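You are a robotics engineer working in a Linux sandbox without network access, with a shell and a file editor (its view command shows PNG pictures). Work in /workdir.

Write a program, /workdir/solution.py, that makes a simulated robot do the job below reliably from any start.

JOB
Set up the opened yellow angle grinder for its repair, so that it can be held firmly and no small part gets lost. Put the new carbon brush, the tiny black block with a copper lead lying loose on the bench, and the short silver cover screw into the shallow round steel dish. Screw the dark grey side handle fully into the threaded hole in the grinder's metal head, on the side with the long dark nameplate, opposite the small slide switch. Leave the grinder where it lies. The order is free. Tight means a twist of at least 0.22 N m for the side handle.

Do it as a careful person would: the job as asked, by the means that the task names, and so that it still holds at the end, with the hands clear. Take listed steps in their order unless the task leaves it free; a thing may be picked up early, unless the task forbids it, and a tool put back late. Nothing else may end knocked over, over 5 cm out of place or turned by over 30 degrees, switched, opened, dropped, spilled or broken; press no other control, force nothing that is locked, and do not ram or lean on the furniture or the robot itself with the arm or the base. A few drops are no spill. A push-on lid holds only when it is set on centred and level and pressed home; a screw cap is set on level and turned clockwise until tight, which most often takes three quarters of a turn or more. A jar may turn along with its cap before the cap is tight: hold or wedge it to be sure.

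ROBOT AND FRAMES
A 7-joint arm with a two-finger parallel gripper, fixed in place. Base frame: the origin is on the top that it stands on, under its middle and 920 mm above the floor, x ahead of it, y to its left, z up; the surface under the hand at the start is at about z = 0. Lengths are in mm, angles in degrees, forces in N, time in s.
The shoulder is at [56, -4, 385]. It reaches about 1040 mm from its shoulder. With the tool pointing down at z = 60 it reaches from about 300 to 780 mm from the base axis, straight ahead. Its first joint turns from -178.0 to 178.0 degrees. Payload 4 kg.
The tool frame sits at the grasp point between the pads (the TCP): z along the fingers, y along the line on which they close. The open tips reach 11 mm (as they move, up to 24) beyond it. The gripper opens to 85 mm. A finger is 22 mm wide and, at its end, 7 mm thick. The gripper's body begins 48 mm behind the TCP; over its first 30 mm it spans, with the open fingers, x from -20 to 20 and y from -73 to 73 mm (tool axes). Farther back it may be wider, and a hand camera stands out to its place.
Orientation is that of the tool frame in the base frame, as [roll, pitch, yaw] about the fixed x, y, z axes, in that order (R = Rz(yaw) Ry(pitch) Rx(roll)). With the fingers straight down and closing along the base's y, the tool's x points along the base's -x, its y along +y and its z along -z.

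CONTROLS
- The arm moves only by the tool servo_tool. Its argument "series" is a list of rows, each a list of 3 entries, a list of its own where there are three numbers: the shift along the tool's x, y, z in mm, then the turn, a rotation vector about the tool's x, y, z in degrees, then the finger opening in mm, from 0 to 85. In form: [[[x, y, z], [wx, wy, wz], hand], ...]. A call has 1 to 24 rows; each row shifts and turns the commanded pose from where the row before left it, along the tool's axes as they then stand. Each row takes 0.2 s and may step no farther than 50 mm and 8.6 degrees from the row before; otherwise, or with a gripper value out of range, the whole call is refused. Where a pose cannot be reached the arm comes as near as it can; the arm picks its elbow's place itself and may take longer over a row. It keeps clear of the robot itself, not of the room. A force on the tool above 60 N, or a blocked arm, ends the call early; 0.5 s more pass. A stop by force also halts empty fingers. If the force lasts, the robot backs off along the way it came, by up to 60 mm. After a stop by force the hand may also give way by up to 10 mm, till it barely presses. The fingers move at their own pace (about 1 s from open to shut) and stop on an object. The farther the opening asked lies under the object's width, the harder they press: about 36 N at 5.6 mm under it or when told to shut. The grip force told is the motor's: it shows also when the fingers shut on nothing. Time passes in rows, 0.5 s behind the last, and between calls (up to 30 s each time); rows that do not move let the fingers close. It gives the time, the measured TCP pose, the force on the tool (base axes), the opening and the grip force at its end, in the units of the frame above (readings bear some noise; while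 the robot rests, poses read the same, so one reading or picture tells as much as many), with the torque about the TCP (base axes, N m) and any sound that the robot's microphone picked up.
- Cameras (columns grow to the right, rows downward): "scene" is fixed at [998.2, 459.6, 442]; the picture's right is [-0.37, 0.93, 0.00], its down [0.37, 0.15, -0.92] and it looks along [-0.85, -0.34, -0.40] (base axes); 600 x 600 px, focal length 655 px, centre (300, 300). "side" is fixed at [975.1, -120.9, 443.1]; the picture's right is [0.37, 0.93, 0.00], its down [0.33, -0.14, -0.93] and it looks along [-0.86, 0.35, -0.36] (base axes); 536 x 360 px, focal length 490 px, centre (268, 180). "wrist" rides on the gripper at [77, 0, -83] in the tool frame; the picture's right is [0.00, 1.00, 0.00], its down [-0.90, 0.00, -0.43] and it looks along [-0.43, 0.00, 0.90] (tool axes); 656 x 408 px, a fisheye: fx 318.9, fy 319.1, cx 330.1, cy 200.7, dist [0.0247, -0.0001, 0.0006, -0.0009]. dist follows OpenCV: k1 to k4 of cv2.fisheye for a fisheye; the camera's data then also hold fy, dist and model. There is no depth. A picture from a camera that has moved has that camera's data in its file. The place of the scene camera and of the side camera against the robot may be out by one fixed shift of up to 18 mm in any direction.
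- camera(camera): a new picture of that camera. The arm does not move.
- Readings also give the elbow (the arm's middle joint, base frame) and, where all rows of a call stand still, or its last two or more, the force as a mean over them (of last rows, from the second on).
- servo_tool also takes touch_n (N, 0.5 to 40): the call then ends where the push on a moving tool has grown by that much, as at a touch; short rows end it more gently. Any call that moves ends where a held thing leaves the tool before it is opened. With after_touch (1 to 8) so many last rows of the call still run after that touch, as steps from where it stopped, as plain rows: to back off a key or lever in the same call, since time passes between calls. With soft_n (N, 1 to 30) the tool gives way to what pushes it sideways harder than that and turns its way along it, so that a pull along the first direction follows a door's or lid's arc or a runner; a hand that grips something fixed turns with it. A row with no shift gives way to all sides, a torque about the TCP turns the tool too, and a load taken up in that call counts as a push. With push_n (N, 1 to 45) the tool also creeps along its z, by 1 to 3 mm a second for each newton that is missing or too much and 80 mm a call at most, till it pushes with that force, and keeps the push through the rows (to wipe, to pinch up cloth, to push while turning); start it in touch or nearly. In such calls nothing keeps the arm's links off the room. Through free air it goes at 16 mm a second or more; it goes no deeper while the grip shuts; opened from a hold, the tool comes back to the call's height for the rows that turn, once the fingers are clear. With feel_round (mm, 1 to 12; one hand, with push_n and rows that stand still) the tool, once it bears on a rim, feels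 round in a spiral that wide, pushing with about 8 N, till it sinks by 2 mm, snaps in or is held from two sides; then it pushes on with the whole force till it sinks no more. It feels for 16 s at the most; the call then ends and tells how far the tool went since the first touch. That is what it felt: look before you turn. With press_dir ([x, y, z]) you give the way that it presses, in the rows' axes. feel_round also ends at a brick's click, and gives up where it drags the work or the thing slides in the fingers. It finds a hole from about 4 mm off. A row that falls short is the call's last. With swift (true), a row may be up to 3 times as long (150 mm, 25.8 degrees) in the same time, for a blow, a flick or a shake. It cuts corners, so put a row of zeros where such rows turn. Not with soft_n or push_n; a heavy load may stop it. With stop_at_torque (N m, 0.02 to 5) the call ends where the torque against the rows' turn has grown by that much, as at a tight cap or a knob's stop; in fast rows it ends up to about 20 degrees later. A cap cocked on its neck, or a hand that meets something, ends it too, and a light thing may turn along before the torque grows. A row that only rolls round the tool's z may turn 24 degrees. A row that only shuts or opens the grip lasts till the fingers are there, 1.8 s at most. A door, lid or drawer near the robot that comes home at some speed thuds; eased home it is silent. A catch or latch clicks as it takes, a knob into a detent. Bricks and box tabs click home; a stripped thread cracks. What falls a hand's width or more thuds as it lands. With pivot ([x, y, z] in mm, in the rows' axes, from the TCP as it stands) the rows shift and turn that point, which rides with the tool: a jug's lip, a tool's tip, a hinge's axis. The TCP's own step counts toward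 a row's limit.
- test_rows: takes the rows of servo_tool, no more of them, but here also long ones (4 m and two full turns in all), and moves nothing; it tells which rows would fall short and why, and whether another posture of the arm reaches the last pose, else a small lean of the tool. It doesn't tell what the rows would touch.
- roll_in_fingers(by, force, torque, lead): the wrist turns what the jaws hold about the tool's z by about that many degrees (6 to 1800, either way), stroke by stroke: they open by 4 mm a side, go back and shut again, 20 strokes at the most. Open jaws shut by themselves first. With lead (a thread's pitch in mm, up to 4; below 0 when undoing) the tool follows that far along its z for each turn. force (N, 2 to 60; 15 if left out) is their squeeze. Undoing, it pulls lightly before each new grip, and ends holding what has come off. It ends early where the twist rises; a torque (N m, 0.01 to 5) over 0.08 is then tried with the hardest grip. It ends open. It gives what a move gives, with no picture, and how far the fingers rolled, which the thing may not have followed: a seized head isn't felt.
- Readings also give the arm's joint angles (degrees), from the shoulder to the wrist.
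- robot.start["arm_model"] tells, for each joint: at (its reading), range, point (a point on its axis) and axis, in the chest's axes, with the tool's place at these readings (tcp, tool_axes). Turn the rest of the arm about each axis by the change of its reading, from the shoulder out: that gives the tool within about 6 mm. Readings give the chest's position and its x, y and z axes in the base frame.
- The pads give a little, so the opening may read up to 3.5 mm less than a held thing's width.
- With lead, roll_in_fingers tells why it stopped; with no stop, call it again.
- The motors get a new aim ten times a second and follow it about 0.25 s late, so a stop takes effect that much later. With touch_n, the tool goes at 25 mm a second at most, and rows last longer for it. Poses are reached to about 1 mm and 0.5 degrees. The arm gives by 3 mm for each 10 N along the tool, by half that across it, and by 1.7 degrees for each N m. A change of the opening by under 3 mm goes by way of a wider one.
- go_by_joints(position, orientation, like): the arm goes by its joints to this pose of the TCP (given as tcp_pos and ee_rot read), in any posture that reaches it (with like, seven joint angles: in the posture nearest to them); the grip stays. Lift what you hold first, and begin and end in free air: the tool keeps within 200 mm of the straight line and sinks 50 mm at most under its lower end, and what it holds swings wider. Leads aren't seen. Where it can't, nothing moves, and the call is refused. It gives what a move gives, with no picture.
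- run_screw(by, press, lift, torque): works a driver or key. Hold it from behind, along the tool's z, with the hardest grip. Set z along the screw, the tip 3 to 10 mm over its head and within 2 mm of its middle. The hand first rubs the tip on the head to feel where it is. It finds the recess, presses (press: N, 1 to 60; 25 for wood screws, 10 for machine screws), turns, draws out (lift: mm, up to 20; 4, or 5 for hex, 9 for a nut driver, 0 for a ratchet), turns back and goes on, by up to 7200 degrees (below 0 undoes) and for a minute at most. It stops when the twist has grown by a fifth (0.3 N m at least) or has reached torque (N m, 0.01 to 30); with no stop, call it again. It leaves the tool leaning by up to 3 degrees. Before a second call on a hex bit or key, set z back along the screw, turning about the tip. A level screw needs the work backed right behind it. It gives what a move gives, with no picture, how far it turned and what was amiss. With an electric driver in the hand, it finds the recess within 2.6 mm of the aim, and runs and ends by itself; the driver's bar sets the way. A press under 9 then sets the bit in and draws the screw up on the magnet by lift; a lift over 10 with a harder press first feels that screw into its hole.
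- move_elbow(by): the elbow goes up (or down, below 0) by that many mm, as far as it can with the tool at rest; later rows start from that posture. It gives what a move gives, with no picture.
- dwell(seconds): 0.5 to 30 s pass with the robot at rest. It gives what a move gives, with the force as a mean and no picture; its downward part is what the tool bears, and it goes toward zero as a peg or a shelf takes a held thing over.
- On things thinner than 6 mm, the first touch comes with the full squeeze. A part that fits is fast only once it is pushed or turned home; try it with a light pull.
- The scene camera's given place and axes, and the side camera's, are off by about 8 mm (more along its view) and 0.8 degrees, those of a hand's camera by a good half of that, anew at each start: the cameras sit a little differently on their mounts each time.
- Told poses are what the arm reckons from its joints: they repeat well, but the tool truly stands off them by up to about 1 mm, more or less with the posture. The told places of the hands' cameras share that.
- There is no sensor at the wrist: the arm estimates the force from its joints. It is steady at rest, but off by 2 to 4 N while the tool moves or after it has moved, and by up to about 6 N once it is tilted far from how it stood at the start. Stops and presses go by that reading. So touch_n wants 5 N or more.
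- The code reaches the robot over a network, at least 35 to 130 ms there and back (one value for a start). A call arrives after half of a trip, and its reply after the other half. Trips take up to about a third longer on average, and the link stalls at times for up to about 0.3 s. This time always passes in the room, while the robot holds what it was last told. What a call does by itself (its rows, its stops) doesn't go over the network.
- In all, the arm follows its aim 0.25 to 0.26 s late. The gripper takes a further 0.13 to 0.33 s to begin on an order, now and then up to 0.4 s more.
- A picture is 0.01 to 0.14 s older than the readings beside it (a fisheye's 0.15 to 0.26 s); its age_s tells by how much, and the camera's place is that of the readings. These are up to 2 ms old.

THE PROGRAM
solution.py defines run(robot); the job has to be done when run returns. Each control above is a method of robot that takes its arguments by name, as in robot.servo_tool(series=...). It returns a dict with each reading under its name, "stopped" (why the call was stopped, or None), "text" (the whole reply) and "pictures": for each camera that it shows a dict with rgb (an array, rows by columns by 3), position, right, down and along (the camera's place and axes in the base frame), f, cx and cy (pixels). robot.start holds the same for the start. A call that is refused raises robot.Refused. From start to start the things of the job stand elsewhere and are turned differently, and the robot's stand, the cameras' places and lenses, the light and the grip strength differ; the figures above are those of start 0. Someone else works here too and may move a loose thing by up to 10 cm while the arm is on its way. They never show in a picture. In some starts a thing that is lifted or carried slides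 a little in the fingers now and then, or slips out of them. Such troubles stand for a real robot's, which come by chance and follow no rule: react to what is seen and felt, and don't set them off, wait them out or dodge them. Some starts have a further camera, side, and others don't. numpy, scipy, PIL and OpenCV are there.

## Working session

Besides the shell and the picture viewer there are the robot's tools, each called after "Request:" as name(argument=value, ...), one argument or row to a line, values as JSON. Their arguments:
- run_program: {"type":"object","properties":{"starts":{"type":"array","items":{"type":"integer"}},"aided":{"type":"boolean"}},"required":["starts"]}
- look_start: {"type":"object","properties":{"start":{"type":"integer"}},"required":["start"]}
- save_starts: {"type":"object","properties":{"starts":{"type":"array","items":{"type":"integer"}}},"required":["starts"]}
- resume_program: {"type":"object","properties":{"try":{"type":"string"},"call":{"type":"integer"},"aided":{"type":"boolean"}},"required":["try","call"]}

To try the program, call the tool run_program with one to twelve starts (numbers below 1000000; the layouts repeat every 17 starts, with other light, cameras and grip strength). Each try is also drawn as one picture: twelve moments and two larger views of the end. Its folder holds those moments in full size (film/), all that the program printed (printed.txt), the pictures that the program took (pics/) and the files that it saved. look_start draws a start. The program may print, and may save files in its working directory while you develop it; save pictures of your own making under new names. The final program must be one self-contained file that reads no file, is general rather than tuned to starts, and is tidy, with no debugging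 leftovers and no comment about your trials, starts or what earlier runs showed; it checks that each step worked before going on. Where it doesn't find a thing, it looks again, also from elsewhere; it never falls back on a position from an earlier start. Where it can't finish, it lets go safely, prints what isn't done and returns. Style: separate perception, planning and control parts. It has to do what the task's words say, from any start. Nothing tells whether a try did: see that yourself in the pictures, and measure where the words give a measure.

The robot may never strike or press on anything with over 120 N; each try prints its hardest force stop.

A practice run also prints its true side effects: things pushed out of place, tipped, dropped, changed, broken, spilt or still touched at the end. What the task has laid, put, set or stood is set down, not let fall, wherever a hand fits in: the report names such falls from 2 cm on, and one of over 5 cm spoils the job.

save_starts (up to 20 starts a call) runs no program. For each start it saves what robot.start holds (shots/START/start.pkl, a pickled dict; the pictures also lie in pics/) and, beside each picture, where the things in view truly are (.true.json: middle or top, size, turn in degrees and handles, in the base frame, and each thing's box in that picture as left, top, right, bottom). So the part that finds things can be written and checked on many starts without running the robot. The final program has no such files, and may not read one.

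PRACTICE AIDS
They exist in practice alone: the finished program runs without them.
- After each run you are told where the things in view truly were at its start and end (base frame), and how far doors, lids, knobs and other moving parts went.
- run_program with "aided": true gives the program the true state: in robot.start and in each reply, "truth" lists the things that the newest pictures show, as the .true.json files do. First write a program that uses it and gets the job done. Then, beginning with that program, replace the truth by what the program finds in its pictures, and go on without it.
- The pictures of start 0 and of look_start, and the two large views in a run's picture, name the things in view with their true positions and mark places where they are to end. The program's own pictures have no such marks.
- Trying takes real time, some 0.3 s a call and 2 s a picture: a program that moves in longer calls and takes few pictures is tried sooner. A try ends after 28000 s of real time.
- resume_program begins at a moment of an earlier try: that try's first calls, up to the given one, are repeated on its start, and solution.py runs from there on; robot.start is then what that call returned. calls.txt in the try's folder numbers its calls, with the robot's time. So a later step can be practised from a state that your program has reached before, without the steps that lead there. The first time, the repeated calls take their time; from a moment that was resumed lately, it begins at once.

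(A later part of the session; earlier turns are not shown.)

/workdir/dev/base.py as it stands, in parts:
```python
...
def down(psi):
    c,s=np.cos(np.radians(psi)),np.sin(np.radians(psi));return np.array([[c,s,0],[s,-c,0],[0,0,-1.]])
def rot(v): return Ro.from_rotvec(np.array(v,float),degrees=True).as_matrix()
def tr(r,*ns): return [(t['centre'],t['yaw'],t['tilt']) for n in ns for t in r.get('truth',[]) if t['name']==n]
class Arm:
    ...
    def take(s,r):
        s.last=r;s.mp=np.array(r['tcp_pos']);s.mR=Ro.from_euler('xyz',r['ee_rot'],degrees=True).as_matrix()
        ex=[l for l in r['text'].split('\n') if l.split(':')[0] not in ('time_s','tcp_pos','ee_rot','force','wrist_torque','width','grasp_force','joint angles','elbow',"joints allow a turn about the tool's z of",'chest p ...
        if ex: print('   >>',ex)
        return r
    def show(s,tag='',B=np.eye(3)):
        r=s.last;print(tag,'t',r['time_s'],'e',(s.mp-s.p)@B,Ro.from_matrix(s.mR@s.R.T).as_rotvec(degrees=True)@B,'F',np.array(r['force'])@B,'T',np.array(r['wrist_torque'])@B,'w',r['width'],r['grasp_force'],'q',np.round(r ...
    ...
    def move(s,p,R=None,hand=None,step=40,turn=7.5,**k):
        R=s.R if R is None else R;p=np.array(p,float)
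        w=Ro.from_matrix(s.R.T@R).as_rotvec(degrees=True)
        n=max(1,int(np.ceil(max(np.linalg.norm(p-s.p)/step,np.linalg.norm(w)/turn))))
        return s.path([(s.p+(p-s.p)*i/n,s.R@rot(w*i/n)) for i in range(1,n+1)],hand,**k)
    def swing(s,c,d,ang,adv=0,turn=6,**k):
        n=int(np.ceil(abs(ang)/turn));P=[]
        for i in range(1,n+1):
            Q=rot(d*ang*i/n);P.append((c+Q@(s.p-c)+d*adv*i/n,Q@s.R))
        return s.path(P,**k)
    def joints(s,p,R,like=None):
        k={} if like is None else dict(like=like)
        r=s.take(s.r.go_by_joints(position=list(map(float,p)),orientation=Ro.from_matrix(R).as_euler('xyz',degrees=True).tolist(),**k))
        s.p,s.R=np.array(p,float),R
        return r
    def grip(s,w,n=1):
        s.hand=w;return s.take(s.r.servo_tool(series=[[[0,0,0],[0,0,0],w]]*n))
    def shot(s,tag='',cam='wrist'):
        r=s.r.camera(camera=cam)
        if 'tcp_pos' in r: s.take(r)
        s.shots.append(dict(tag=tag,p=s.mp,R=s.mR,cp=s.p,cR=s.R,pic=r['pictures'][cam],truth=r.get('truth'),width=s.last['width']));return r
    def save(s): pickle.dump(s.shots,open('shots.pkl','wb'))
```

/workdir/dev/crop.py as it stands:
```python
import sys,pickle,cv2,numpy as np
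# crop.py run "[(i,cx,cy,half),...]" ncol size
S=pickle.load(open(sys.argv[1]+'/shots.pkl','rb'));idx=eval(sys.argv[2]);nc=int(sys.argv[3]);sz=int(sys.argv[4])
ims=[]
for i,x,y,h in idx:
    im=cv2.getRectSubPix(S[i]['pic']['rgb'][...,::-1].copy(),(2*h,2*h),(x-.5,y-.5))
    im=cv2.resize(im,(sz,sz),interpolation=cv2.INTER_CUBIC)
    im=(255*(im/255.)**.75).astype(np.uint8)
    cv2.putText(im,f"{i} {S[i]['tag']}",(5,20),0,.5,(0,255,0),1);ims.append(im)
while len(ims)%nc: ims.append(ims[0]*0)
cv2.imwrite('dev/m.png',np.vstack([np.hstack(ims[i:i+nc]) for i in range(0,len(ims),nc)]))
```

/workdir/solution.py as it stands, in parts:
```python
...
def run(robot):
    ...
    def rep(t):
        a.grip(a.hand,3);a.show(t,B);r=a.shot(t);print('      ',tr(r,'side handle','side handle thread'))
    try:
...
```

View /workdir/dev/m.png

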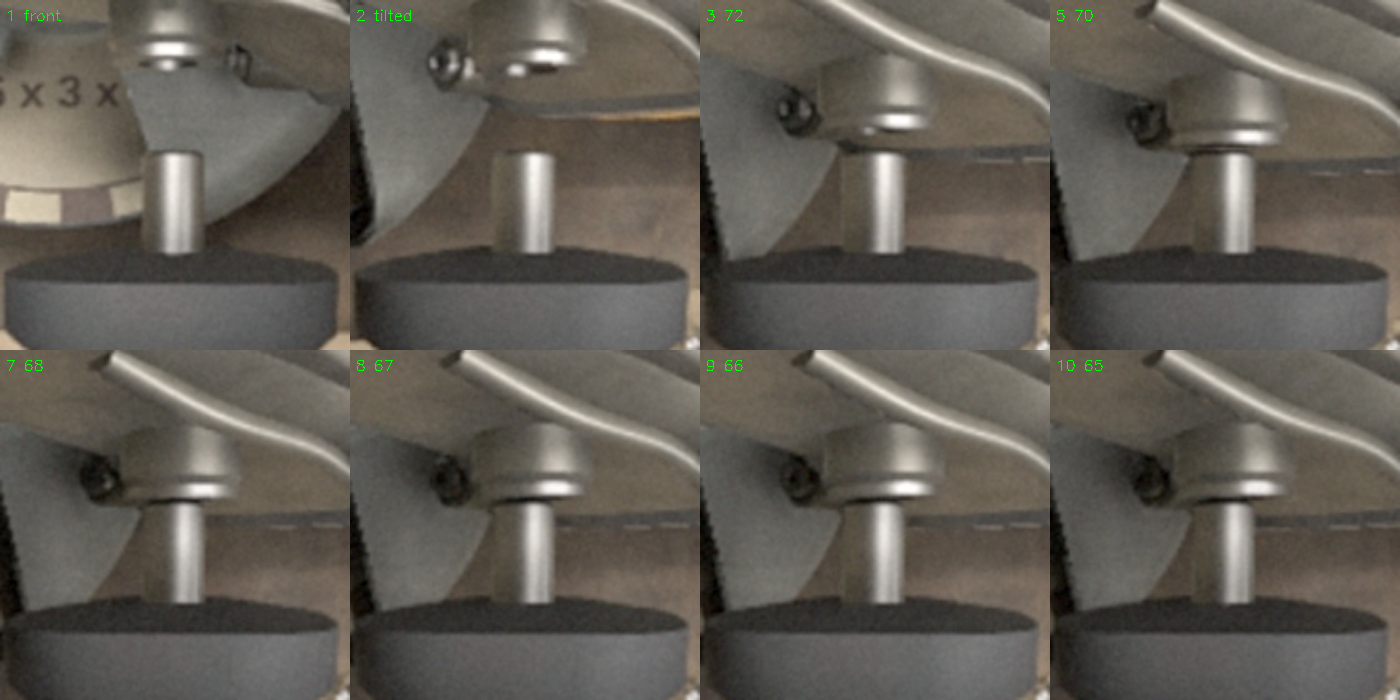

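```bash
cd /workdir; sed -i "s/'chest position','chest axes')/'chest position','chest axes','mean force')/" dev/base.py; cat >> dev/base.py <<'E'
import builtins
_log=open('log.txt','w')
def print(*a): builtins.print(*a,file=_log,flush=True)
E
cat > dev/e3.py <<'E'
def run(robot):
    a=Arm(robot)
    u=np.array([.7071,-.7071,0]);d=-u;B=np.array([d,np.cross([0,0,1],d),[0,0,1]]).T
    L=rot([0,12,0])
    def rep(t):
        a.grip(a.hand,2);a.show(t,B);r=a.shot(t);print('      ',len(a.shots)-1,tr(r,'side handle','side handle thread'))
    try:
        a.joints([400,150,330],down(25),[24,20,0,90,0,70,0])
        c=np.array([340.3,97.7,21])-u*6
        a.move(c+[0,0,80],down(-45)@L,60)
        a.move(c+[0,0,3],step=15)
        a.grip(0);a.grip(0,3)
        a.move(c+[0,0,170],step=25)
        H=np.array([475.4,-21.3,58.3])
        a.move(H+u*100+[0,0,130],down(45)@L);a.move(H+u*100+[0,0,130],down(135)@L)
        a.move(H+u*80+[0,0,4.7]);rep('front')
        a.swing(H,d,-45)
        a.move(a.p+d*9,step=3);rep('71')
        for i in range(4):
            a.move(a.p+d*1);rep(str(70-i))
        for i in range(6):
            a.swing(H,d,15,adv=.05,turn=4);rep('turn%d'%(15*i-30))
        for i in range(3):
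            a.move(a.p-d*1.5);rep('pull')
    finally: a.save()
E
cat dev/base.py dev/e3.py > solution.py
```

```text
(no output)
```

Request:
run_program(
  starts=[0],
  aided=true,
)

```text
start 0: the program ran to its end; ended at 59 s after 54 calls; force stops 0; side effects: side handle is still touched; picture: runs/005_start0/film.png
truly, at the start (base frame, mm): new carbon brush middle [544.0, 309.0, 3.0], turned 45.0 degrees; steel parts dish middle [159.0, 340.0, 21.0], turned -157.0 degrees; cover screw middle [513.0, 237.0, 3.0], turned 45.0 degrees; side handle thread middle [475.0, -21.0, 58.0], turned 45.0 degrees; spindle lock button middle [476.0, 9.0, 82.0], slid to -0.0 (shut 0.0, open 4.0); angle grinder middle [521.0, 70.0, 39.0], turned 135.0 degrees; grinder switch middle [505.0, 102.0, 43.0], slid to -0.0 (shut 0.0, open 12.0); guard clamp lever middle [439.0, -44.0, 35.0], turned to -0.0 degrees (shut 0.0, open 70.0); disc guard middle [454.0, 15.0, 20.0], turned to -0.0 degrees (shut -40.0, open 40.0); upper brush spring middle [571.0, 123.0, 53.0], turned to 0.0 degrees (shut 0.0, open 80.0); worn grinding disc middle [440.0, -13.0, 18.0], turned 45.0 degrees; worn carbon brush middle [577.0, 126.0, 45.0], turned 45.0 degrees; side handle middle [340.0, 98.0, 21.0], turned 45.0 degrees; tape lock slider middle [294.0, -60.0, 18.0], slid to 0.0 (shut 0.0, open 6.0); solder spool middle [353.0, -129.0, 18.0], turned 45.0 degrees; tape measure middle [271.0, -33.0, 17.0], turned 48.0 degrees
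truly, at the end (base frame, mm): new carbon brush middle [544.0, 309.0, 3.0], turned 45.0 degrees; steel parts dish middle [159.0, 340.0, 21.0], turned -157.0 degrees; cover screw middle [513.0, 237.0, 3.0], turned 45.0 degrees; side handle thread middle [474.0, -21.0, 58.0], turned 44.0 degrees; side handle middle [522.0, -68.0, 58.0], turned 45.0 degrees; spindle lock button middle [476.0, 9.0, 82.0], slid to -0.0 (shut 0.0, open 4.0); guard clamp lever middle [437.0, -43.0, 35.0], turned to -0.0 degrees (shut 0.0, open 70.0); worn grinding disc middle [439.0, -12.0, 18.0], turned 44.0 degrees; disc guard middle [453.0, 15.0, 20.0], turned to -0.0 degrees (shut -40.0, open 40.0); angle grinder middle [521.0, 69.0, 39.0], turned 134.0 degrees; grinder switch middle [506.0, 102.0, 43.0], slid to -0.0 (shut 0.0, open 12.0); solder spool middle [353.0, -129.0, 18.0], turned 45.0 degrees; upper brush spring middle [573.0, 121.0, 53.0], turned to 0.0 degrees (shut 0.0, open 80.0); worn carbon brush middle [578.0, 124.0, 45.0], turned 44.0 degrees; tape lock slider middle [294.0, -60.0, 18.0], slid to 0.0 (shut 0.0, open 6.0); tape hook middle [282.0, -67.0, 17.0], slid to -0.0 (shut 0.0, open 48.0)
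truly, parts that move: spindle lock button slides from 0 (shut) to 4 (open) mm: -0 at the start, -0 to -0 on the way, -0 at the end; grinder switch slides from 0 (shut) to 12 (open) mm: -0 at the start, -0 to -0 on the way, -0 at the end; guard clamp lever turns from 0 (shut) to 70 (open) degrees: -0 at the start, -0 to -0 on the way, -0 at the end; disc guard turns from -40 (shut) to 40 (open) degrees: -0 at the start, -0 to -0 on the way, -0 at the end; upper brush spring turns from 0 (shut) to 80 (open) degrees: 0 at the start, 0 to 0 on the way, 0 at the end; tape lock slider slides from 0 (shut) to 6 (open) mm: 0 at the start, 0 to 0 on the way, 0 at the end; brush box flap turns from 0 (shut) to 130 (open) degrees: -0 at the start, -0 to -0 on the way, -0 at the end; spare switch rocker turns from -10 (shut) to 10 (open) degrees: -10 at the start, -10 to -10 on the way, -10 at the end
```

```bash
cd /workdir; R=$(ls -d runs/* | tail -1); cat $R/log.txt; python3 dev/crop.py $R "[(i,342,120,70) for i in (1,3,5,7,9,11,12,14)]" 4 300
```

```text
front t 26.9 e [-0.47 -0.42 -0.8 ] [-0.2  -0.2  -0.14] F [ 2.26  0.28 -1.4 ] T [-0.14  0.37 -0.12] w 31.6 36.0 q [-41  70 -52  87  49  60 112] 
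       0 [([529.0, -73.0, 58.0], -134.0, 90), ([475.0, -21.0, 58.0], 45.0, 89)]
71 t 31.3 e [-0.7  -0.21 -1.12] [0.02 0.06 0.36] F [-0.    0.85 -0.9 ] T [-0.13  0.02 -0.23] w 31.6 36.3 q [-75  91 -68 102  52  36 141] 
       1 [([522.0, -67.0, 57.0], -135.0, 90), ([475.0, -21.0, 58.0], 45.0, 89)]
70 t 33.1 e [-0.36  0.42 -1.22] [0.02 0.06 0.36] F [-0.07  0.35 -0.7 ] T [ 0.01 -0.05 -0.15] w 31.6 35.7 q [-75  91 -67 102  52  35 141] 
       2 [([521.0, -67.0, 57.0], -135.0, 90), ([475.0, -21.0, 58.0], 45.0, 89)]
69 t 35.0 e [-0.16 -0.07 -0.92] [0.02 0.06 0.36] F [-0.71  1.41 -0.6 ] T [-0.27 -0.1  -0.09] w 31.6 35.5 q [-75  90 -67 102  52  35 141] 
       3 [([520.0, -66.0, 58.0], -135.0, 90), ([475.0, -21.0, 58.0], 45.0, 89)]
68 t 36.8 e [-0.8   0.42 -0.92] [0.01 0.16 0.26] F [-3.89  0.92 -0.2 ] T [-0.24 -0.06 -0.15] w 31.6 35.8 q [-75  90 -67 103  52  35 141] 
       4 [([519.0, -66.0, 57.0], -135.0, 90), ([475.0, -21.0, 59.0], 45.0, 89)]
67 t 38.6 e [-1.52  0.28 -0.72] [0.12 0.07 0.27] F [-4.67  1.56  0.5 ] T [-0.22 -0.12 -0.05] w 31.6 35.3 q [-75  90 -67 103  52  35 141] 
       5 [([519.0, -66.0, 58.0], -135.0, 90), ([475.0, -21.0, 59.0], 45.0, 89)]
turn-30 t 41.1 e [-1.07  0.2  -0.87] [0.03 0.18 0.14] F [-3.75  1.06 -2.7 ] T [-0.23 -0.18  0.02] w 31.6 36.2 q [-64  78 -61 102  52  36 127] 
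       6 [([519.0, -65.0, 58.0], -135.0, 90), ([474.0, -21.0, 59.0], 44.0, 89)]
turn-15 t 43.5 e [-0.13  0.48 -1.14] [ 0.02 -0.01  0.16] F [-1.56 -0.   -1.9 ] T [-0.12 -0.22 -0.08] w 31.6 36.2 q [-52  71 -56  98  52  45 116] 
       7 [([518.0, -64.0, 58.0], -135.0, 90), ([474.0, -21.0, 58.0], 44.0, 89)]
turn0 t 46.2 e [-0.33  0.28 -0.9 ] [-0.29 -0.    0.24] F [-0.99  0.99 -1.9 ] T [-0.28 -0.08 -0.09] w 31.6 35.8 q [-40  69 -51  90  49  58 110] 
       8 [([519.0, -64.0, 58.0], -135.0, 90), ([474.0, -21.0, 58.0], 44.0, 89)]
turn15 t 48.6 e [-0.09  0.09 -0.14] [ 0.17 -0.12  0.09] F [-1.27  0.   -0.5 ] T [-0.04 -0.04 -0.16] w 31.6 35.7 q [-28  70 -46  78  47  73 107] 
       9 [([519.0, -64.0, 58.0], 45.0, 90), ([474.0, -21.0, 58.0], 44.0, 89)]
turn30 t 51.0 e [-0.57  0.37 -0.97] [-0.15 -0.01  0.24] F [ 0.64 -1.77  1.2 ] T [0.13 0.16 0.22] w 31.6 35.9 q [-18  75 -40  65  46  88 106] 
       10 [([519.0, -64.0, 58.0], 45.0, 90), ([474.0, -21.0, 58.0], 44.0, 89)]
turn45 t 53.5 e [-0.05  0.35 -0.52] [0.17 0.03 0.47] F [ 1.06  1.91 -1.2 ] T [-0.04  0.13  0.2 ] w 31.6 36.1 q [ -8  83 -34  48  46 104 108] 
       11 [([518.0, -64.0, 58.0], 46.0, 90), ([474.0, -21.0, 58.0], 44.0, 89)]
pull t 55.3 e [-0.04  0.28 -1.12] [0.17 0.03 0.27] F [ 1.13 -0.14 -0.2 ] T [-0.21  0.16  0.26] w 31.6 36.0 q [ -8  83 -34  47  46 104 108] 
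       12 [([519.0, -65.0, 58.0], 45.0, 90), ([474.0, -21.0, 58.0], 44.0, 89)]
pull t 57.1 e [-0.45  0.64 -1.12] [0.17 0.03 0.27] F [ 1.84 -0.28 -0.7 ] T [-0.04  0.25  0.17] w 31.6 35.9 q [ -8  84 -34  47  46 104 109] 
       13 [([521.0, -66.0, 58.0], 45.0, 90), ([474.0, -21.0, 58.0], 44.0, 89)]
pull t 59.0 e [-0.64  0.64 -0.82] [0.17 0.03 0.27] F [ 1.98  0.   -1.4 ] T [0.04 0.28 0.18] w 31.6 36.0 q [ -8  84 -34  46  46 104 109] 
       14 [([522.0, -68.0, 58.0], 45.0, 90), ([474.0, -21.0, 58.0], 44.0, 89)]
```

View /workdir/dev/m.png

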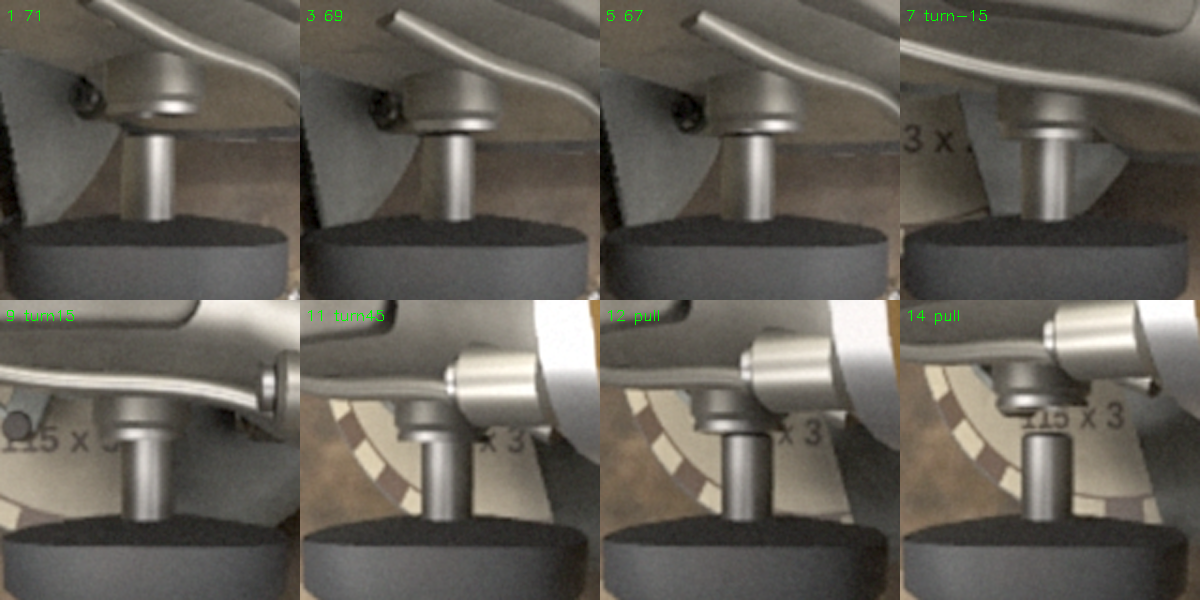

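```bash
cd /workdir; sed -n 31,34p runs/005_start0/calls.txt
cat > dev/e4.py <<'E'
def run(robot):
    a=Arm(robot);a.hand=0
    u=np.array([.7071,-.7071,0]);d=-u;B=np.array([d,np.cross([0,0,1],d),[0,0,1]]).T
    L=rot([0,12,0])
    def rep(t):
        a.grip(a.hand,2);a.show(t,B);r=a.shot(t);print('      ',len(a.shots)-1,tr(r,'side handle','side handle thread'))
    try:
        H=np.array([475.4,-21.3,58.3])
        Q=rot(d*-15);a.p=H+Q@(u*66.9+[0,0,4.7]);a.R=Q@down(135)@L
        rep('resume')
        for i in range(3):
            a.move(a.p+d*1);rep(str(66-i))
        a.swing(H,d,-35,turn=4);rep('back')
        for i in range(5):
            a.swing(H,d,19,adv=.3,turn=4);rep('turn%d'%(19*i-31))
        for i in range(4):
            a.move(a.p-d*1.5);rep('pull')
    finally: a.save()
E
cat dev/base.py dev/e4.py > solution.py
```

```text
31 42.5 s servo_tool
32 43.5 s servo_tool
33 43.5 s camera
34 44.9 s servo_tool
```

Request:
resume_program(
  try="005_start0",
  call=33,
  aided=true,
)

```text
start 0: the program ran to its end; ended at 74 s after 41 calls; force stops 0; side effects: side handle is still touched; picture: runs/006_start0/film.png
truly, at the start (base frame, mm): new carbon brush middle [544.0, 309.0, 3.0], turned 45.0 degrees; steel parts dish middle [159.0, 340.0, 21.0], turned -157.0 degrees; cover screw middle [513.0, 237.0, 3.0], turned 45.0 degrees; side handle thread middle [475.0, -21.0, 58.0], turned 45.0 degrees; spindle lock button middle [476.0, 9.0, 82.0], slid to -0.0 (shut 0.0, open 4.0); angle grinder middle [521.0, 70.0, 39.0], turned 135.0 degrees; grinder switch middle [505.0, 102.0, 43.0], slid to -0.0 (shut 0.0, open 12.0); guard clamp lever middle [439.0, -44.0, 35.0], turned to -0.0 degrees (shut 0.0, open 70.0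); disc guard middle [454.0, 15.0, 20.0], turned to -0.0 degrees (shut -40.0, open 40.0); upper brush spring middle [571.0, 123.0, 53.0], turned to 0.0 degrees (shut 0.0, open 80.0); worn grinding disc middle [440.0, -13.0, 18.0], turned 45.0 degrees; worn carbon brush middle [577.0, 126.0, 45.0], turned 45.0 degrees; side handle middle [340.0, 98.0, 21.0], turned 45.0 degrees; tape lock slider middle [294.0, -60.0, 18.0], slid to 0.0 (shut 0.0, open 6.0); solder spool middle [353.0, -129.0, 18.0], turned 45.0 degrees; tape measure middle [271.0, -33.0, 17.0], turned 48.0 degrees
truly, at the end (base frame, mm): new carbon brush middle [544.0, 309.0, 3.0], turned 45.0 degrees; steel parts dish middle [159.0, 340.0, 21.0], turned -157.0 degrees; cover screw middle [513.0, 237.0, 3.0], turned 45.0 degrees; side handle thread middle [474.0, -21.0, 58.0], turned 44.0 degrees; side handle middle [519.0, -64.0, 58.0], turned 46.0 degrees; spindle lock button middle [476.0, 9.0, 82.0], slid to -0.0 (shut 0.0, open 4.0); guard clamp lever middle [437.0, -43.0, 35.0], turned to -0.0 degrees (shut 0.0, open 70.0); worn grinding disc middle [439.0, -12.0, 18.0], turned 44.0 degrees; disc guard middle [453.0, 15.0, 20.0], turned to -0.0 degrees (shut -40.0, open 40.0); angle grinder middle [521.0, 69.0, 39.0], turned 134.0 degrees; grinder switch middle [506.0, 102.0, 43.0], slid to -0.0 (shut 0.0, open 12.0); solder spool middle [353.0, -129.0, 18.0], turned 45.0 degrees; upper brush spring middle [573.0, 121.0, 53.0], turned to 0.0 degrees (shut 0.0, open 80.0); worn carbon brush middle [578.0, 124.0, 45.0], turned 44.0 degrees; tape lock slider middle [294.0, -60.0, 18.0], slid to 0.0 (shut 0.0, open 6.0); tape hook middle [282.0, -67.0, 17.0], slid to -0.0 (shut 0.0, open 48.0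)
truly, parts that move: spindle lock button slides from 0 (shut) to 4 (open) mm: -0 at the start, -0 to -0 on the way, -0 at the end; grinder switch slides from 0 (shut) to 12 (open) mm: -0 at the start, -0 to -0 on the way, -0 at the end; guard clamp lever turns from 0 (shut) to 70 (open) degrees: -0 at the start, -0 to -0 on the way, -0 at the end; disc guard turns from -40 (shut) to 40 (open) degrees: -0 at the start, -0 to -0 on the way, -0 at the end; upper brush spring turns from 0 (shut) to 80 (open) degrees: 0 at the start, 0 to 0 on the way, 0 at the end; tape lock slider slides from 0 (shut) to 6 (open) mm: 0 at the start, 0 to 0 on the way, 0 at the end; brush box flap turns from 0 (shut) to 130 (open) degrees: -0 at the start, -0 to -0 on the way, -0 at the end; spare switch rocker turns from -10 (shut) to 10 (open) degrees: -10 at the start, -10 to -10 on the way, -10 at the end
```

```bash
cd /workdir; R=$(ls -d runs/* | tail -1); cat $R/log.txt; python3 dev/crop.py $R "[(i,342,120,70) for i in (0,2,3,4,7,9,11,13)]" 4 300
```

```text
   >> ['taken']
resume t 44.6 e [ 0.01  0.34 -1.04] [ 0.02 -0.01  0.16] F [-1.7  0.  -1.9] T [-0.11 -0.21 -0.08] w 31.6 35.6 q [-52  71 -56  98  52  45 116] 
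       0 [([518.0, -64.0, 58.0], -135.0, 90), ([474.0, -21.0, 58.0], 44.0, 89)]
66 t 46.4 e [-0.22  0.27 -0.44] [ 0.02 -0.01  0.16] F [-1.2   0.07 -1.8 ] T [-0.14 -0.18 -0.13] w 31.6 35.6 q [-52  71 -56  98  51  45 116] 
       1 [([518.0, -64.0, 58.0], -135.0, 90), ([474.0, -21.0, 58.0], 44.0, 89)]
65 t 48.2 e [-0.3   0.2  -0.94] [ 0.12 -0.01  0.28] F [-2.05  1.48 -1.3 ] T [-0.13 -0.28  0.02] w 31.6 35.7 q [-52  71 -56  98  52  45 116] 
       2 [([517.0, -63.0, 58.0], -135.0, 90), ([474.0, -21.0, 58.0], 44.0, 89)]
64 t 50.1 e [-0.52  0.13 -1.04] [ 0.12 -0.01  0.38] F [-2.12  1.84 -0.8 ] T [-0.13 -0.17  0.05] w 31.6 36.1 q [-52  71 -56  98  52  45 116] 
       3 [([517.0, -62.0, 58.0], -135.0, 90), ([474.0, -21.0, 58.0], 44.0, 89)]
back t 53.5 e [-0.59 -0.35 -0.82] [ 0.06 -0.21  0.15] F [-1.27  2.12 -1.9 ] T [-0.42 -0.33 -0.22] w 31.6 35.6 q [-79  95 -69 103  52  36 146] 
       4 [([517.0, -62.0, 58.0], -135.0, 90), ([474.0, -21.0, 58.0], 44.0, 89)]
turn-31 t 56.1 e [-0.04  0.12 -0.53] [-0.06  0.16  0.15] F [-0.57  0.14  0.2 ] T [ 0.12 -0.05 -0.1 ] w 31.6 35.9 q [-65  78 -61 103  53  36 127] 
       5 [([516.0, -62.0, 58.0], -135.0, 90), ([474.0, -21.0, 58.0], 44.0, 89)]
turn-12 t 58.8 e [ 0.23  0.72 -0.6 ] [-0.04  0.03  0.06] F [ 0.85  1.56 -2.7 ] T [-0.34  0.17 -0.15] w 31.6 35.2 q [-50  70 -55  97  51  47 115] 
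       6 [([515.0, -62.0, 58.0], -135.0, 90), ([474.0, -21.0, 58.0], 44.0, 89)]
turn7 t 61.4 e [0.56 0.5  0.04] [0.14 0.01 0.01] F [-0.85  1.41 -2.4 ] T [-0.09 -0.23 -0.14] w 31.6 35.9 q [-34  68 -48  86  48  64 108] 
       7 [([515.0, -61.0, 59.0], 46.0, 90), ([474.0, -21.0, 58.0], 44.0, 89)]
turn26 t 64.0 e [ 0.4   0.43 -0.22] [-0.1  -0.02  0.1 ] F [-0.57  0.42 -2.1 ] T [-0.07 -0.07 -0.1 ] w 31.6 36.1 q [-20  73 -41  70  46  83 105] 
       8 [([515.0, -61.0, 59.0], 45.0, 90), ([474.0, -21.0, 58.0], 44.0, 89)]
turn45 t 66.6 e [ 0.74  0.64 -0.52] [0.19 0.13 0.27] F [-0.35  0.35 -0.7 ] T [-0.13  0.04  0.17] w 31.6 35.8 q [ -8  83 -34  49  46 103 107] 
       9 [([515.0, -60.0, 58.0], 46.0, 90), ([474.0, -21.0, 58.0], 44.0, 89)]
pull t 68.5 e [0.75 0.71 0.18] [0.19 0.13 0.27] F [-0.14 -0.42 -1.  ] T [-0.04  0.16  0.11] w 31.6 35.7 q [ -8  83 -33  49  46 104 107] 
       10 [([516.0, -62.0, 59.0], 46.0, 90), ([474.0, -21.0, 58.0], 44.0, 89)]
pull t 70.3 e [ 1.05  0.49 -0.52] [0.19 0.13 0.27] F [ 0.28 -0.42 -1.7 ] T [0.03 0.2  0.21] w 31.6 36.1 q [ -8  83 -33  48  46 104 108] 
       11 [([517.0, -62.0, 58.0], 46.0, 90), ([474.0, -21.0, 58.0], 44.0, 89)]
pull t 72.1 e [ 0.86  0.49 -0.12] [0.19 0.13 0.27] F [ 0.28 -0.42 -1.9 ] T [0.03 0.11 0.1 ] w 31.6 35.7 q [ -8  83 -33  48  46 104 108] 
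       12 [([518.0, -63.0, 59.0], 46.0, 90), ([474.0, -21.0, 58.0], 44.0, 89)]
pull t 73.9 e [ 0.94  0.49 -0.12] [0.19 0.13 0.37] F [ 0.21  0.35 -1.3 ] T [ 0.2  -0.03  0.  ] w 31.6 35.6 q [ -7  83 -33  48  46 104 108] 
       13 [([519.0, -64.0, 58.0], 46.0, 90), ([474.0, -21.0, 58.0], 44.0, 89)]
```

View /workdir/dev/m.png

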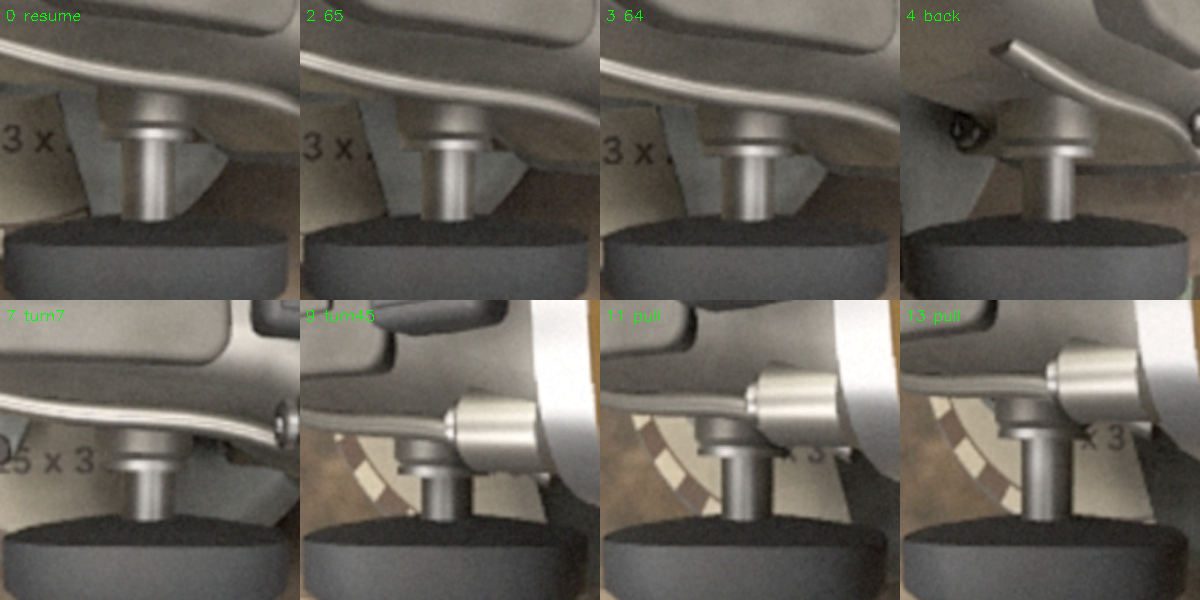

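```bash
cd /workdir; python3 - <<'E'
s=open('dev/e4.py').read()
a=s.index("        rep('resume')");b=s.index("    finally")
s=s[:a]+'''        a.move(a.p+d*3,step=1)
        a.swing(H,d,-35,turn=4);rep('back')
        for i in range(9):
            a.move(a.p+d*1);rep(str(63-i))
            if np.dot(a.last['force'],d)<-3.3: break
        for i in range(5):
            a.swing(H,d,19,adv=.07,turn=4);rep('turn%d'%(19*i-31))
        for i in range(3):
            a.move(a.p-d*1.2);rep('pull')
'''+s[b:]
open('dev/e4.py','w').write(s)
E
cat dev/base.py dev/e4.py > solution.py
```

```text
(no output)
```

Request:
resume_program(
  try="005_start0",
  call=33,
  aided=true,
)

```text
start 0: the program ran to its end; ended at 78 s after 46 calls; force stops 0; side effects: side handle is still touched; picture: runs/007_start0/film.png
truly, at the start (base frame, mm): new carbon brush middle [544.0, 309.0, 3.0], turned 45.0 degrees; steel parts dish middle [159.0, 340.0, 21.0], turned -157.0 degrees; cover screw middle [513.0, 237.0, 3.0], turned 45.0 degrees; side handle thread middle [475.0, -21.0, 58.0], turned 45.0 degrees; spindle lock button middle [476.0, 9.0, 82.0], slid to -0.0 (shut 0.0, open 4.0); angle grinder middle [521.0, 70.0, 39.0], turned 135.0 degrees; grinder switch middle [505.0, 102.0, 43.0], slid to -0.0 (shut 0.0, open 12.0); guard clamp lever middle [439.0, -44.0, 35.0], turned to -0.0 degrees (shut 0.0, open 70.0); disc guard middle [454.0, 15.0, 20.0], turned to -0.0 degrees (shut -40.0, open 40.0); upper brush spring middle [571.0, 123.0, 53.0], turned to 0.0 degrees (shut 0.0, open 80.0); worn grinding disc middle [440.0, -13.0, 18.0], turned 45.0 degrees; worn carbon brush middle [577.0, 126.0, 45.0], turned 45.0 degrees; side handle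 middle [340.0, 98.0, 21.0], turned 45.0 degrees; tape lock slider middle [294.0, -60.0, 18.0], slid to 0.0 (shut 0.0, open 6.0); solder spool middle [353.0, -129.0, 18.0], turned 45.0 degrees; tape measure middle [271.0, -33.0, 17.0], turned 48.0 degrees
truly, at the end (base frame, mm): new carbon brush middle [544.0, 309.0, 3.0], turned 45.0 degrees; steel parts dish middle [159.0, 340.0, 21.0], turned -157.0 degrees; cover screw middle [513.0, 237.0, 3.0], turned 45.0 degrees; side handle thread middle [476.0, -22.0, 58.0], turned 45.0 degrees; side handle middle [514.0, -59.0, 57.0], turned 45.0 degrees; spindle lock button middle [477.0, 8.0, 82.0], slid to -0.0 (shut 0.0, open 4.0); worn grinding disc middle [440.0, -13.0, 18.0], turned 45.0 degrees; disc guard middle [454.0, 15.0, 20.0], turned to -0.0 degrees (shut -40.0, open 40.0); angle grinder middle [521.0, 69.0, 39.0], turned 135.0 degrees; grinder switch middle [505.0, 102.0, 44.0], slid to -0.0 (shut 0.0, open 12.0); solder spool middle [353.0, -129.0, 18.0], turned 45.0 degrees; upper brush spring middle [572.0, 122.0, 53.0], turned to 0.0 degrees (shut 0.0, open 80.0); worn carbon brush middle [577.0, 126.0, 45.0], turned 45.0 degrees; tape lock slider middle [294.0, -60.0, 18.0], slid to 0.0 (shut 0.0, open 6.0); tape hook middle [282.0, -67.0, 17.0], slid to -0.0 (shut 0.0, open 48.0); tape measure middle [271.0, -33.0, 17.0], turned 48.0 degrees
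truly, parts that move: spindle lock button slides from 0 (shut) to 4 (open) mm: -0 at the start, -0 to -0 on the way, -0 at the end; grinder switch slides from 0 (shut) to 12 (open) mm: -0 at the start, -0 to -0 on the way, -0 at the end; guard clamp lever turns from 0 (shut) to 70 (open) degrees: -0 at the start, -0 to -0 on the way, -0 at the end; disc guard turns from -40 (shut) to 40 (open) degrees: -0 at the start, -0 to -0 on the way, -0 at the end; upper brush spring turns from 0 (shut) to 80 (open) degrees: 0 at the start, 0 to 0 on the way, 0 at the end; tape lock slider slides from 0 (shut) to 6 (open) mm: 0 at the start, 0 to 0 on the way, 0 at the end; tape hook slides from 0 (shut) to 48 (open) mm: -0 at the start, -0 to -0 on the way, -0 at the end
```

```bash
cd /workdir; R=$(ls -d runs/* | tail -1); cat $R/log.txt; python3 dev/crop.py $R "[(i,342,120,70) for i in (-11,-10,-9,-8,-6,-4,-2,-1)]" 4 300
```

```text
   >> ['taken']
back t 48.1 e [-0.45  0.08 -0.32] [ 0.02 -0.02  0.25] F [-1.13  0.99 -1.2 ] T [-0.24 -0.21 -0.14] w 31.6 35.9 q [-79  95 -69 103  52  36 146] 
       0 [([516.0, -62.0, 58.0], -135.0, 90), ([474.0, -21.0, 58.0], 44.0, 89)]
63 t 49.9 e [-0.32 -0.21 -0.62] [ 0.02 -0.02  0.25] F [-1.06  1.06 -1.2 ] T [-0.3  -0.08 -0.16] w 31.6 35.7 q [-79  95 -69 103  52  35 146] 
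       1 [([516.0, -61.0, 58.0], -135.0, 90), ([474.0, -21.0, 58.0], 44.0, 89)]
62 t 51.8 e [-0.18  0.22 -0.82] [ 0.02 -0.02  0.25] F [-0.99  0.85 -1.  ] T [-0.21 -0.17 -0.08] w 31.6 35.7 q [-79  95 -69 103  52  35 145] 
       2 [([515.0, -61.0, 58.0], -135.0, 90), ([474.0, -22.0, 58.0], 44.0, 90)]
61 t 53.7 e [-0.05 -0.06 -0.62] [ 0.02 -0.02  0.35] F [-0.78  2.05 -1.8 ] T [-0.33 -0.3  -0.15] w 31.6 36.2 q [-79  95 -69 103  52  35 145] 
       3 [([514.0, -60.0, 58.0], -133.0, 91), ([474.0, -22.0, 58.0], 44.0, 90)]
60 t 55.5 e [-0.42  0.01 -0.52] [ 0.02 -0.02  0.15] F [-1.84  1.27 -0.9 ] T [-0.36 -0.26 -0.14] w 31.6 35.9 q [-79  95 -69 104  52  35 145] 
       4 [([514.0, -60.0, 58.0], -135.0, 90), ([476.0, -22.0, 58.0], 45.0, 90)]
59 t 57.4 e [-1.13  0.29 -0.22] [-0.01  0.18 -0.05] F [-3.04  0.35 -0.8 ] T [-0.35 -0.13 -0.29] w 31.6 35.6 q [-79  95 -69 104  52  34 145] 
       5 [([513.0, -60.0, 58.0], -135.0, 90), ([475.0, -22.0, 58.0], 45.0, 90)]
58 t 59.2 e [-1.92  0.5  -0.02] [-0.04  0.38 -0.15] F [-3.61  1.2  -1.1 ] T [-0.37 -0.02 -0.38] w 31.6 36.0 q [-79  95 -68 104  53  34 145] 
       6 [([513.0, -59.0, 58.0], -135.0, 90), ([475.0, -22.0, 58.0], 45.0, 90)]
turn-31 t 61.8 e [-1.71  0.83 -0.33] [-0.07  0.26 -0.05] F [-4.81  2.97 -1.2 ] T [-0.42 -0.38 -0.3 ] w 31.6 35.6 q [-65  78 -61 104  53  34 126] 
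       7 [([513.0, -59.0, 58.0], -135.0, 90), ([475.0, -22.0, 58.0], 45.0, 90)]
turn-12 t 64.5 e [-1.64  0.44 -0.2 ] [0.04 0.34 0.08] F [-3.82  2.26 -1.4 ] T [-0.33 -0.12 -0.29] w 31.6 35.3 q [-50  69 -54  98  51  46 114] 
       8 [([513.0, -59.0, 59.0], -136.0, 90), ([475.0, -21.0, 58.0], 45.0, 90)]
turn7 t 67.1 e [-1.5   0.64 -0.26] [-0.05  0.21  0.17] F [-3.39  1.98  0.4 ] T [-0.23  0.04 -0.09] w 31.6 35.6 q [-34  68 -48  87  48  63 107] 
       9 [([513.0, -59.0, 59.0], 66.0, 90), ([475.0, -21.0, 58.0], 45.0, 90)]
turn26 t 69.7 e [-1.64  1.21 -0.12] [0.12 0.26 0.04] F [-1.34  2.05  2.1 ] T [-0.04  0.42  0.09] w 31.6 36.5 q [-20  73 -41  71  45  82 105] 
       10 [([512.0, -59.0, 59.0], 46.0, 90), ([475.0, -21.0, 58.0], 45.0, 90)]
turn45 t 72.3 e [-1.42  1.2   0.08] [ 0.2   0.23 -0.03] F [-2.55  0.99 -0.1 ] T [-0.04  0.35  0.12] w 31.6 35.7 q [ -8  82 -33  50  45 103 106] 
       11 [([512.0, -59.0, 59.0], 45.0, 90), ([475.0, -21.0, 58.0], 45.0, 90)]
pull t 74.2 e [-0.58  0.99 -0.22] [0.17 0.03 0.07] F [ 0.07  2.33 -1.2 ] T [0.09 0.28 0.15] w 31.6 35.9 q [ -8  83 -33  50  45 103 107] 
       12 [([513.0, -59.0, 58.0], 45.0, 90), ([475.0, -21.0, 58.0], 45.0, 90)]
pull t 76.0 e [ 0.13  0.92 -0.82] [ 0.13 -0.27  0.27] F [ 3.61  1.48 -1.3 ] T [0.11 0.17 0.29] w 31.6 36.2 q [ -8  83 -33  49  45 103 107] 
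       13 [([513.0, -59.0, 58.0], 45.0, 90), ([475.0, -22.0, 58.0], 45.0, 90)]
pull t 77.9 e [ 0.83  0.42 -1.22] [ 0.08 -0.56  0.37] F [ 5.37  1.41 -0.9 ] T [0.04 0.09 0.36] w 31.6 36.2 q [ -8  83 -33  49  45 104 108] 
       14 [([514.0, -59.0, 57.0], 45.0, 90), ([476.0, -22.0, 58.0], 45.0, 90)]
```

View /workdir/dev/m.png

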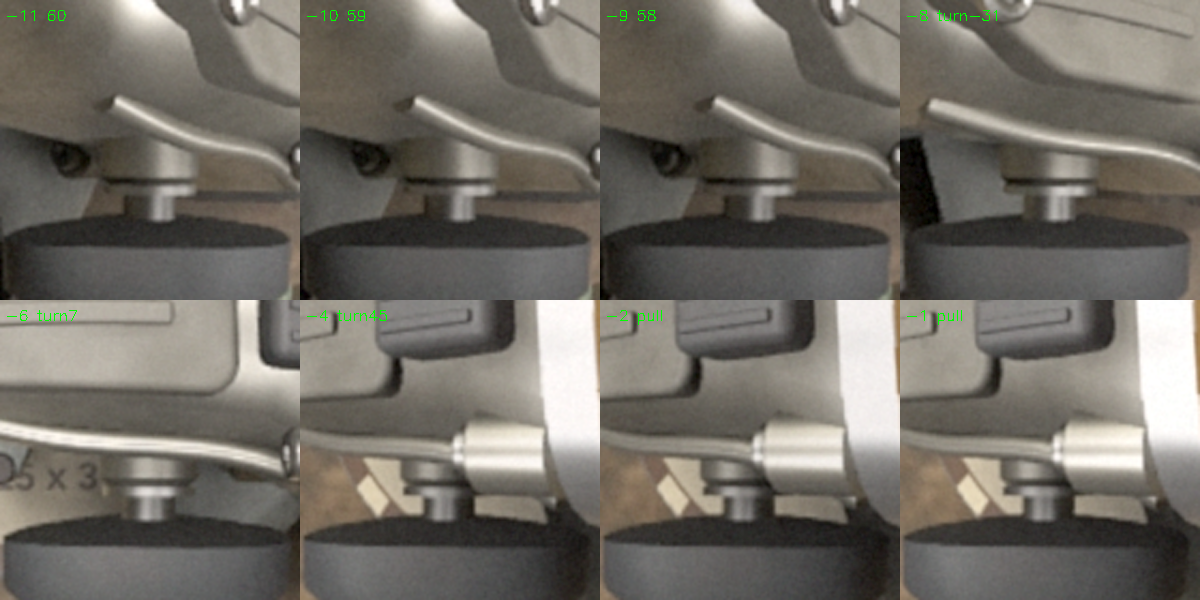

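```bash
cd /workdir; sed -n '69,71p;$p' runs/007_start0/calls.txt
cat > dev/e5.py <<'E'
def run(robot):
    a=Arm(robot);a.hand=0
    u=np.array([.7071,-.7071,0]);d=-u;B=np.array([d,np.cross([0,0,1],d),[0,0,1]]).T
    L=rot([0,12,0])
    def rep(t):
        a.grip(a.hand,2);a.show(t,B);r=a.shot(t);print('      ',len(a.shots)-1,tr(r,'side handle','side handle thread'))
    try:
        H=np.array([475.4,-21.3,58.3])
        Q=rot(d*45);a.p=H+Q@(u*57.55+[0,0,4.7]);a.R=Q@down(135)@L
        a.move(a.p+u*1.5)
        for k in range(16):
            a.grip(48)
            a.swing(H,d,-45,turn=8);rep('free%d'%k)
            a.swing(H,d,-45,turn=8)
            a.grip(0);T=[np.dot(a.last['wrist_torque'],d)];E=[]
            for i in range(6):
                a.swing(H,d,15,adv=.05,turn=5);T.append(np.dot(a.last['wrist_torque'],d));E.append(Ro.from_matrix(a.mR@a.R.T).as_rotvec(degrees=True)@d)
                if T[-1]<-.8: break
            print('stroke',k,np.array(T),np.array(E))
            if T[-1]<-.8: break
        rep('tight')
        a.grip(48);rep('open')
    finally: a.save()
E
cat dev/base.py dev/e5.py > solution.py
```

```text
69 72.3 s servo_tool
70 72.4 s camera
71 73.2 s servo_tool
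79 78.0 s camera
```

Request:
resume_program(
  try="007_start0",
  call=70,
  aided=true,
)

```text
start 0: the program ran to its end; ended at 251 s after 145 calls; force stops 0; side effects: none; picture: runs/008_start0/film.png
truly, at the start (base frame, mm): new carbon brush middle [544.0, 309.0, 3.0], turned 45.0 degrees; steel parts dish middle [159.0, 340.0, 21.0], turned -157.0 degrees; cover screw middle [513.0, 237.0, 3.0], turned 45.0 degrees; side handle thread middle [475.0, -21.0, 58.0], turned 45.0 degrees; spindle lock button middle [476.0, 9.0, 82.0], slid to -0.0 (shut 0.0, open 4.0); angle grinder middle [521.0, 70.0, 39.0], turned 135.0 degrees; grinder switch middle [505.0, 102.0, 43.0], slid to -0.0 (shut 0.0, open 12.0); guard clamp lever middle [439.0, -44.0, 35.0], turned to -0.0 degrees (shut 0.0, open 70.0); disc guard middle [454.0, 15.0, 20.0], turned to -0.0 degrees (shut -40.0, open 40.0); upper brush spring middle [571.0, 123.0, 53.0], turned to 0.0 degrees (shut 0.0, open 80.0); worn grinding disc middle [440.0, -13.0, 18.0], turned 45.0 degrees; worn carbon brush middle [577.0, 126.0, 45.0], turned 45.0 degrees; side handle middle [340.0, 98.0, 21.0], turned 45.0 degrees; tape lock slider middle [294.0, -60.0, 18.0], slid to 0.0 (shut 0.0, open 6.0); solder spool middle [353.0, -129.0, 18.0], turned 45.0 degrees; tape measure middle [271.0, -33.0, 17.0], turned 48.0 degrees
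truly, at the end (base frame, mm): new carbon brush middle [544.0, 309.0, 3.0], turned 45.0 degrees; steel parts dish middle [159.0, 340.0, 21.0], turned -157.0 degrees; cover screw middle [513.0, 237.0, 3.0], turned 45.0 degrees; side handle thread middle [477.0, -23.0, 58.0], turned 48.0 degrees; side handle middle [514.0, -57.0, 57.0], turned -132.0 degrees; spindle lock button middle [477.0, 7.0, 82.0], slid to -0.0 (shut 0.0, open 4.0); guard clamp lever middle [441.0, -47.0, 34.0], turned to -0.0 degrees (shut 0.0, open 70.0); worn grinding disc middle [441.0, -15.0, 18.0], turned 48.0 degrees; disc guard middle [453.0, 13.0, 20.0], turned to -0.0 degrees (shut -40.0, open 40.0); angle grinder middle [519.0, 70.0, 39.0], turned 138.0 degrees; grinder switch middle [502.0, 102.0, 44.0], slid to -0.0 (shut 0.0, open 12.0); solder spool middle [353.0, -129.0, 18.0], turned 45.0 degrees; upper brush spring middle [567.0, 125.0, 53.0], turned to 0.0 degrees (shut 0.0, open 80.0); worn carbon brush middle [573.0, 129.0, 45.0], turned 48.0 degrees; tape lock slider middle [294.0, -60.0, 18.0], slid to 0.0 (shut 0.0, open 6.0); tape hook middle [282.0, -67.0, 17.0], slid to -0.0 (shut 0.0, open 48.0)
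truly, parts that move: spindle lock button slides from 0 (shut) to 4 (open) mm: -0 at the start, -0 to -0 on the way, -0 at the end; grinder switch slides from 0 (shut) to 12 (open) mm: -0 at the start, -0 to -0 on the way, -0 at the end; guard clamp lever turns from 0 (shut) to 70 (open) degrees: -0 at the start, -0 to -0 on the way, -0 at the end; disc guard turns from -40 (shut) to 40 (open) degrees: -0 at the start, -0 to -0 on the way, -0 at the end; upper brush spring turns from 0 (shut) to 80 (open) degrees: 0 at the start, 0 to 0 on the way, 0 at the end; tape lock slider slides from 0 (shut) to 6 (open) mm: 0 at the start, 0 to 0 on the way, 0 at the end; tape hook slides from 0 (shut) to 48 (open) mm: -0 at the start, -0 to -0 on the way, -0 at the end
```

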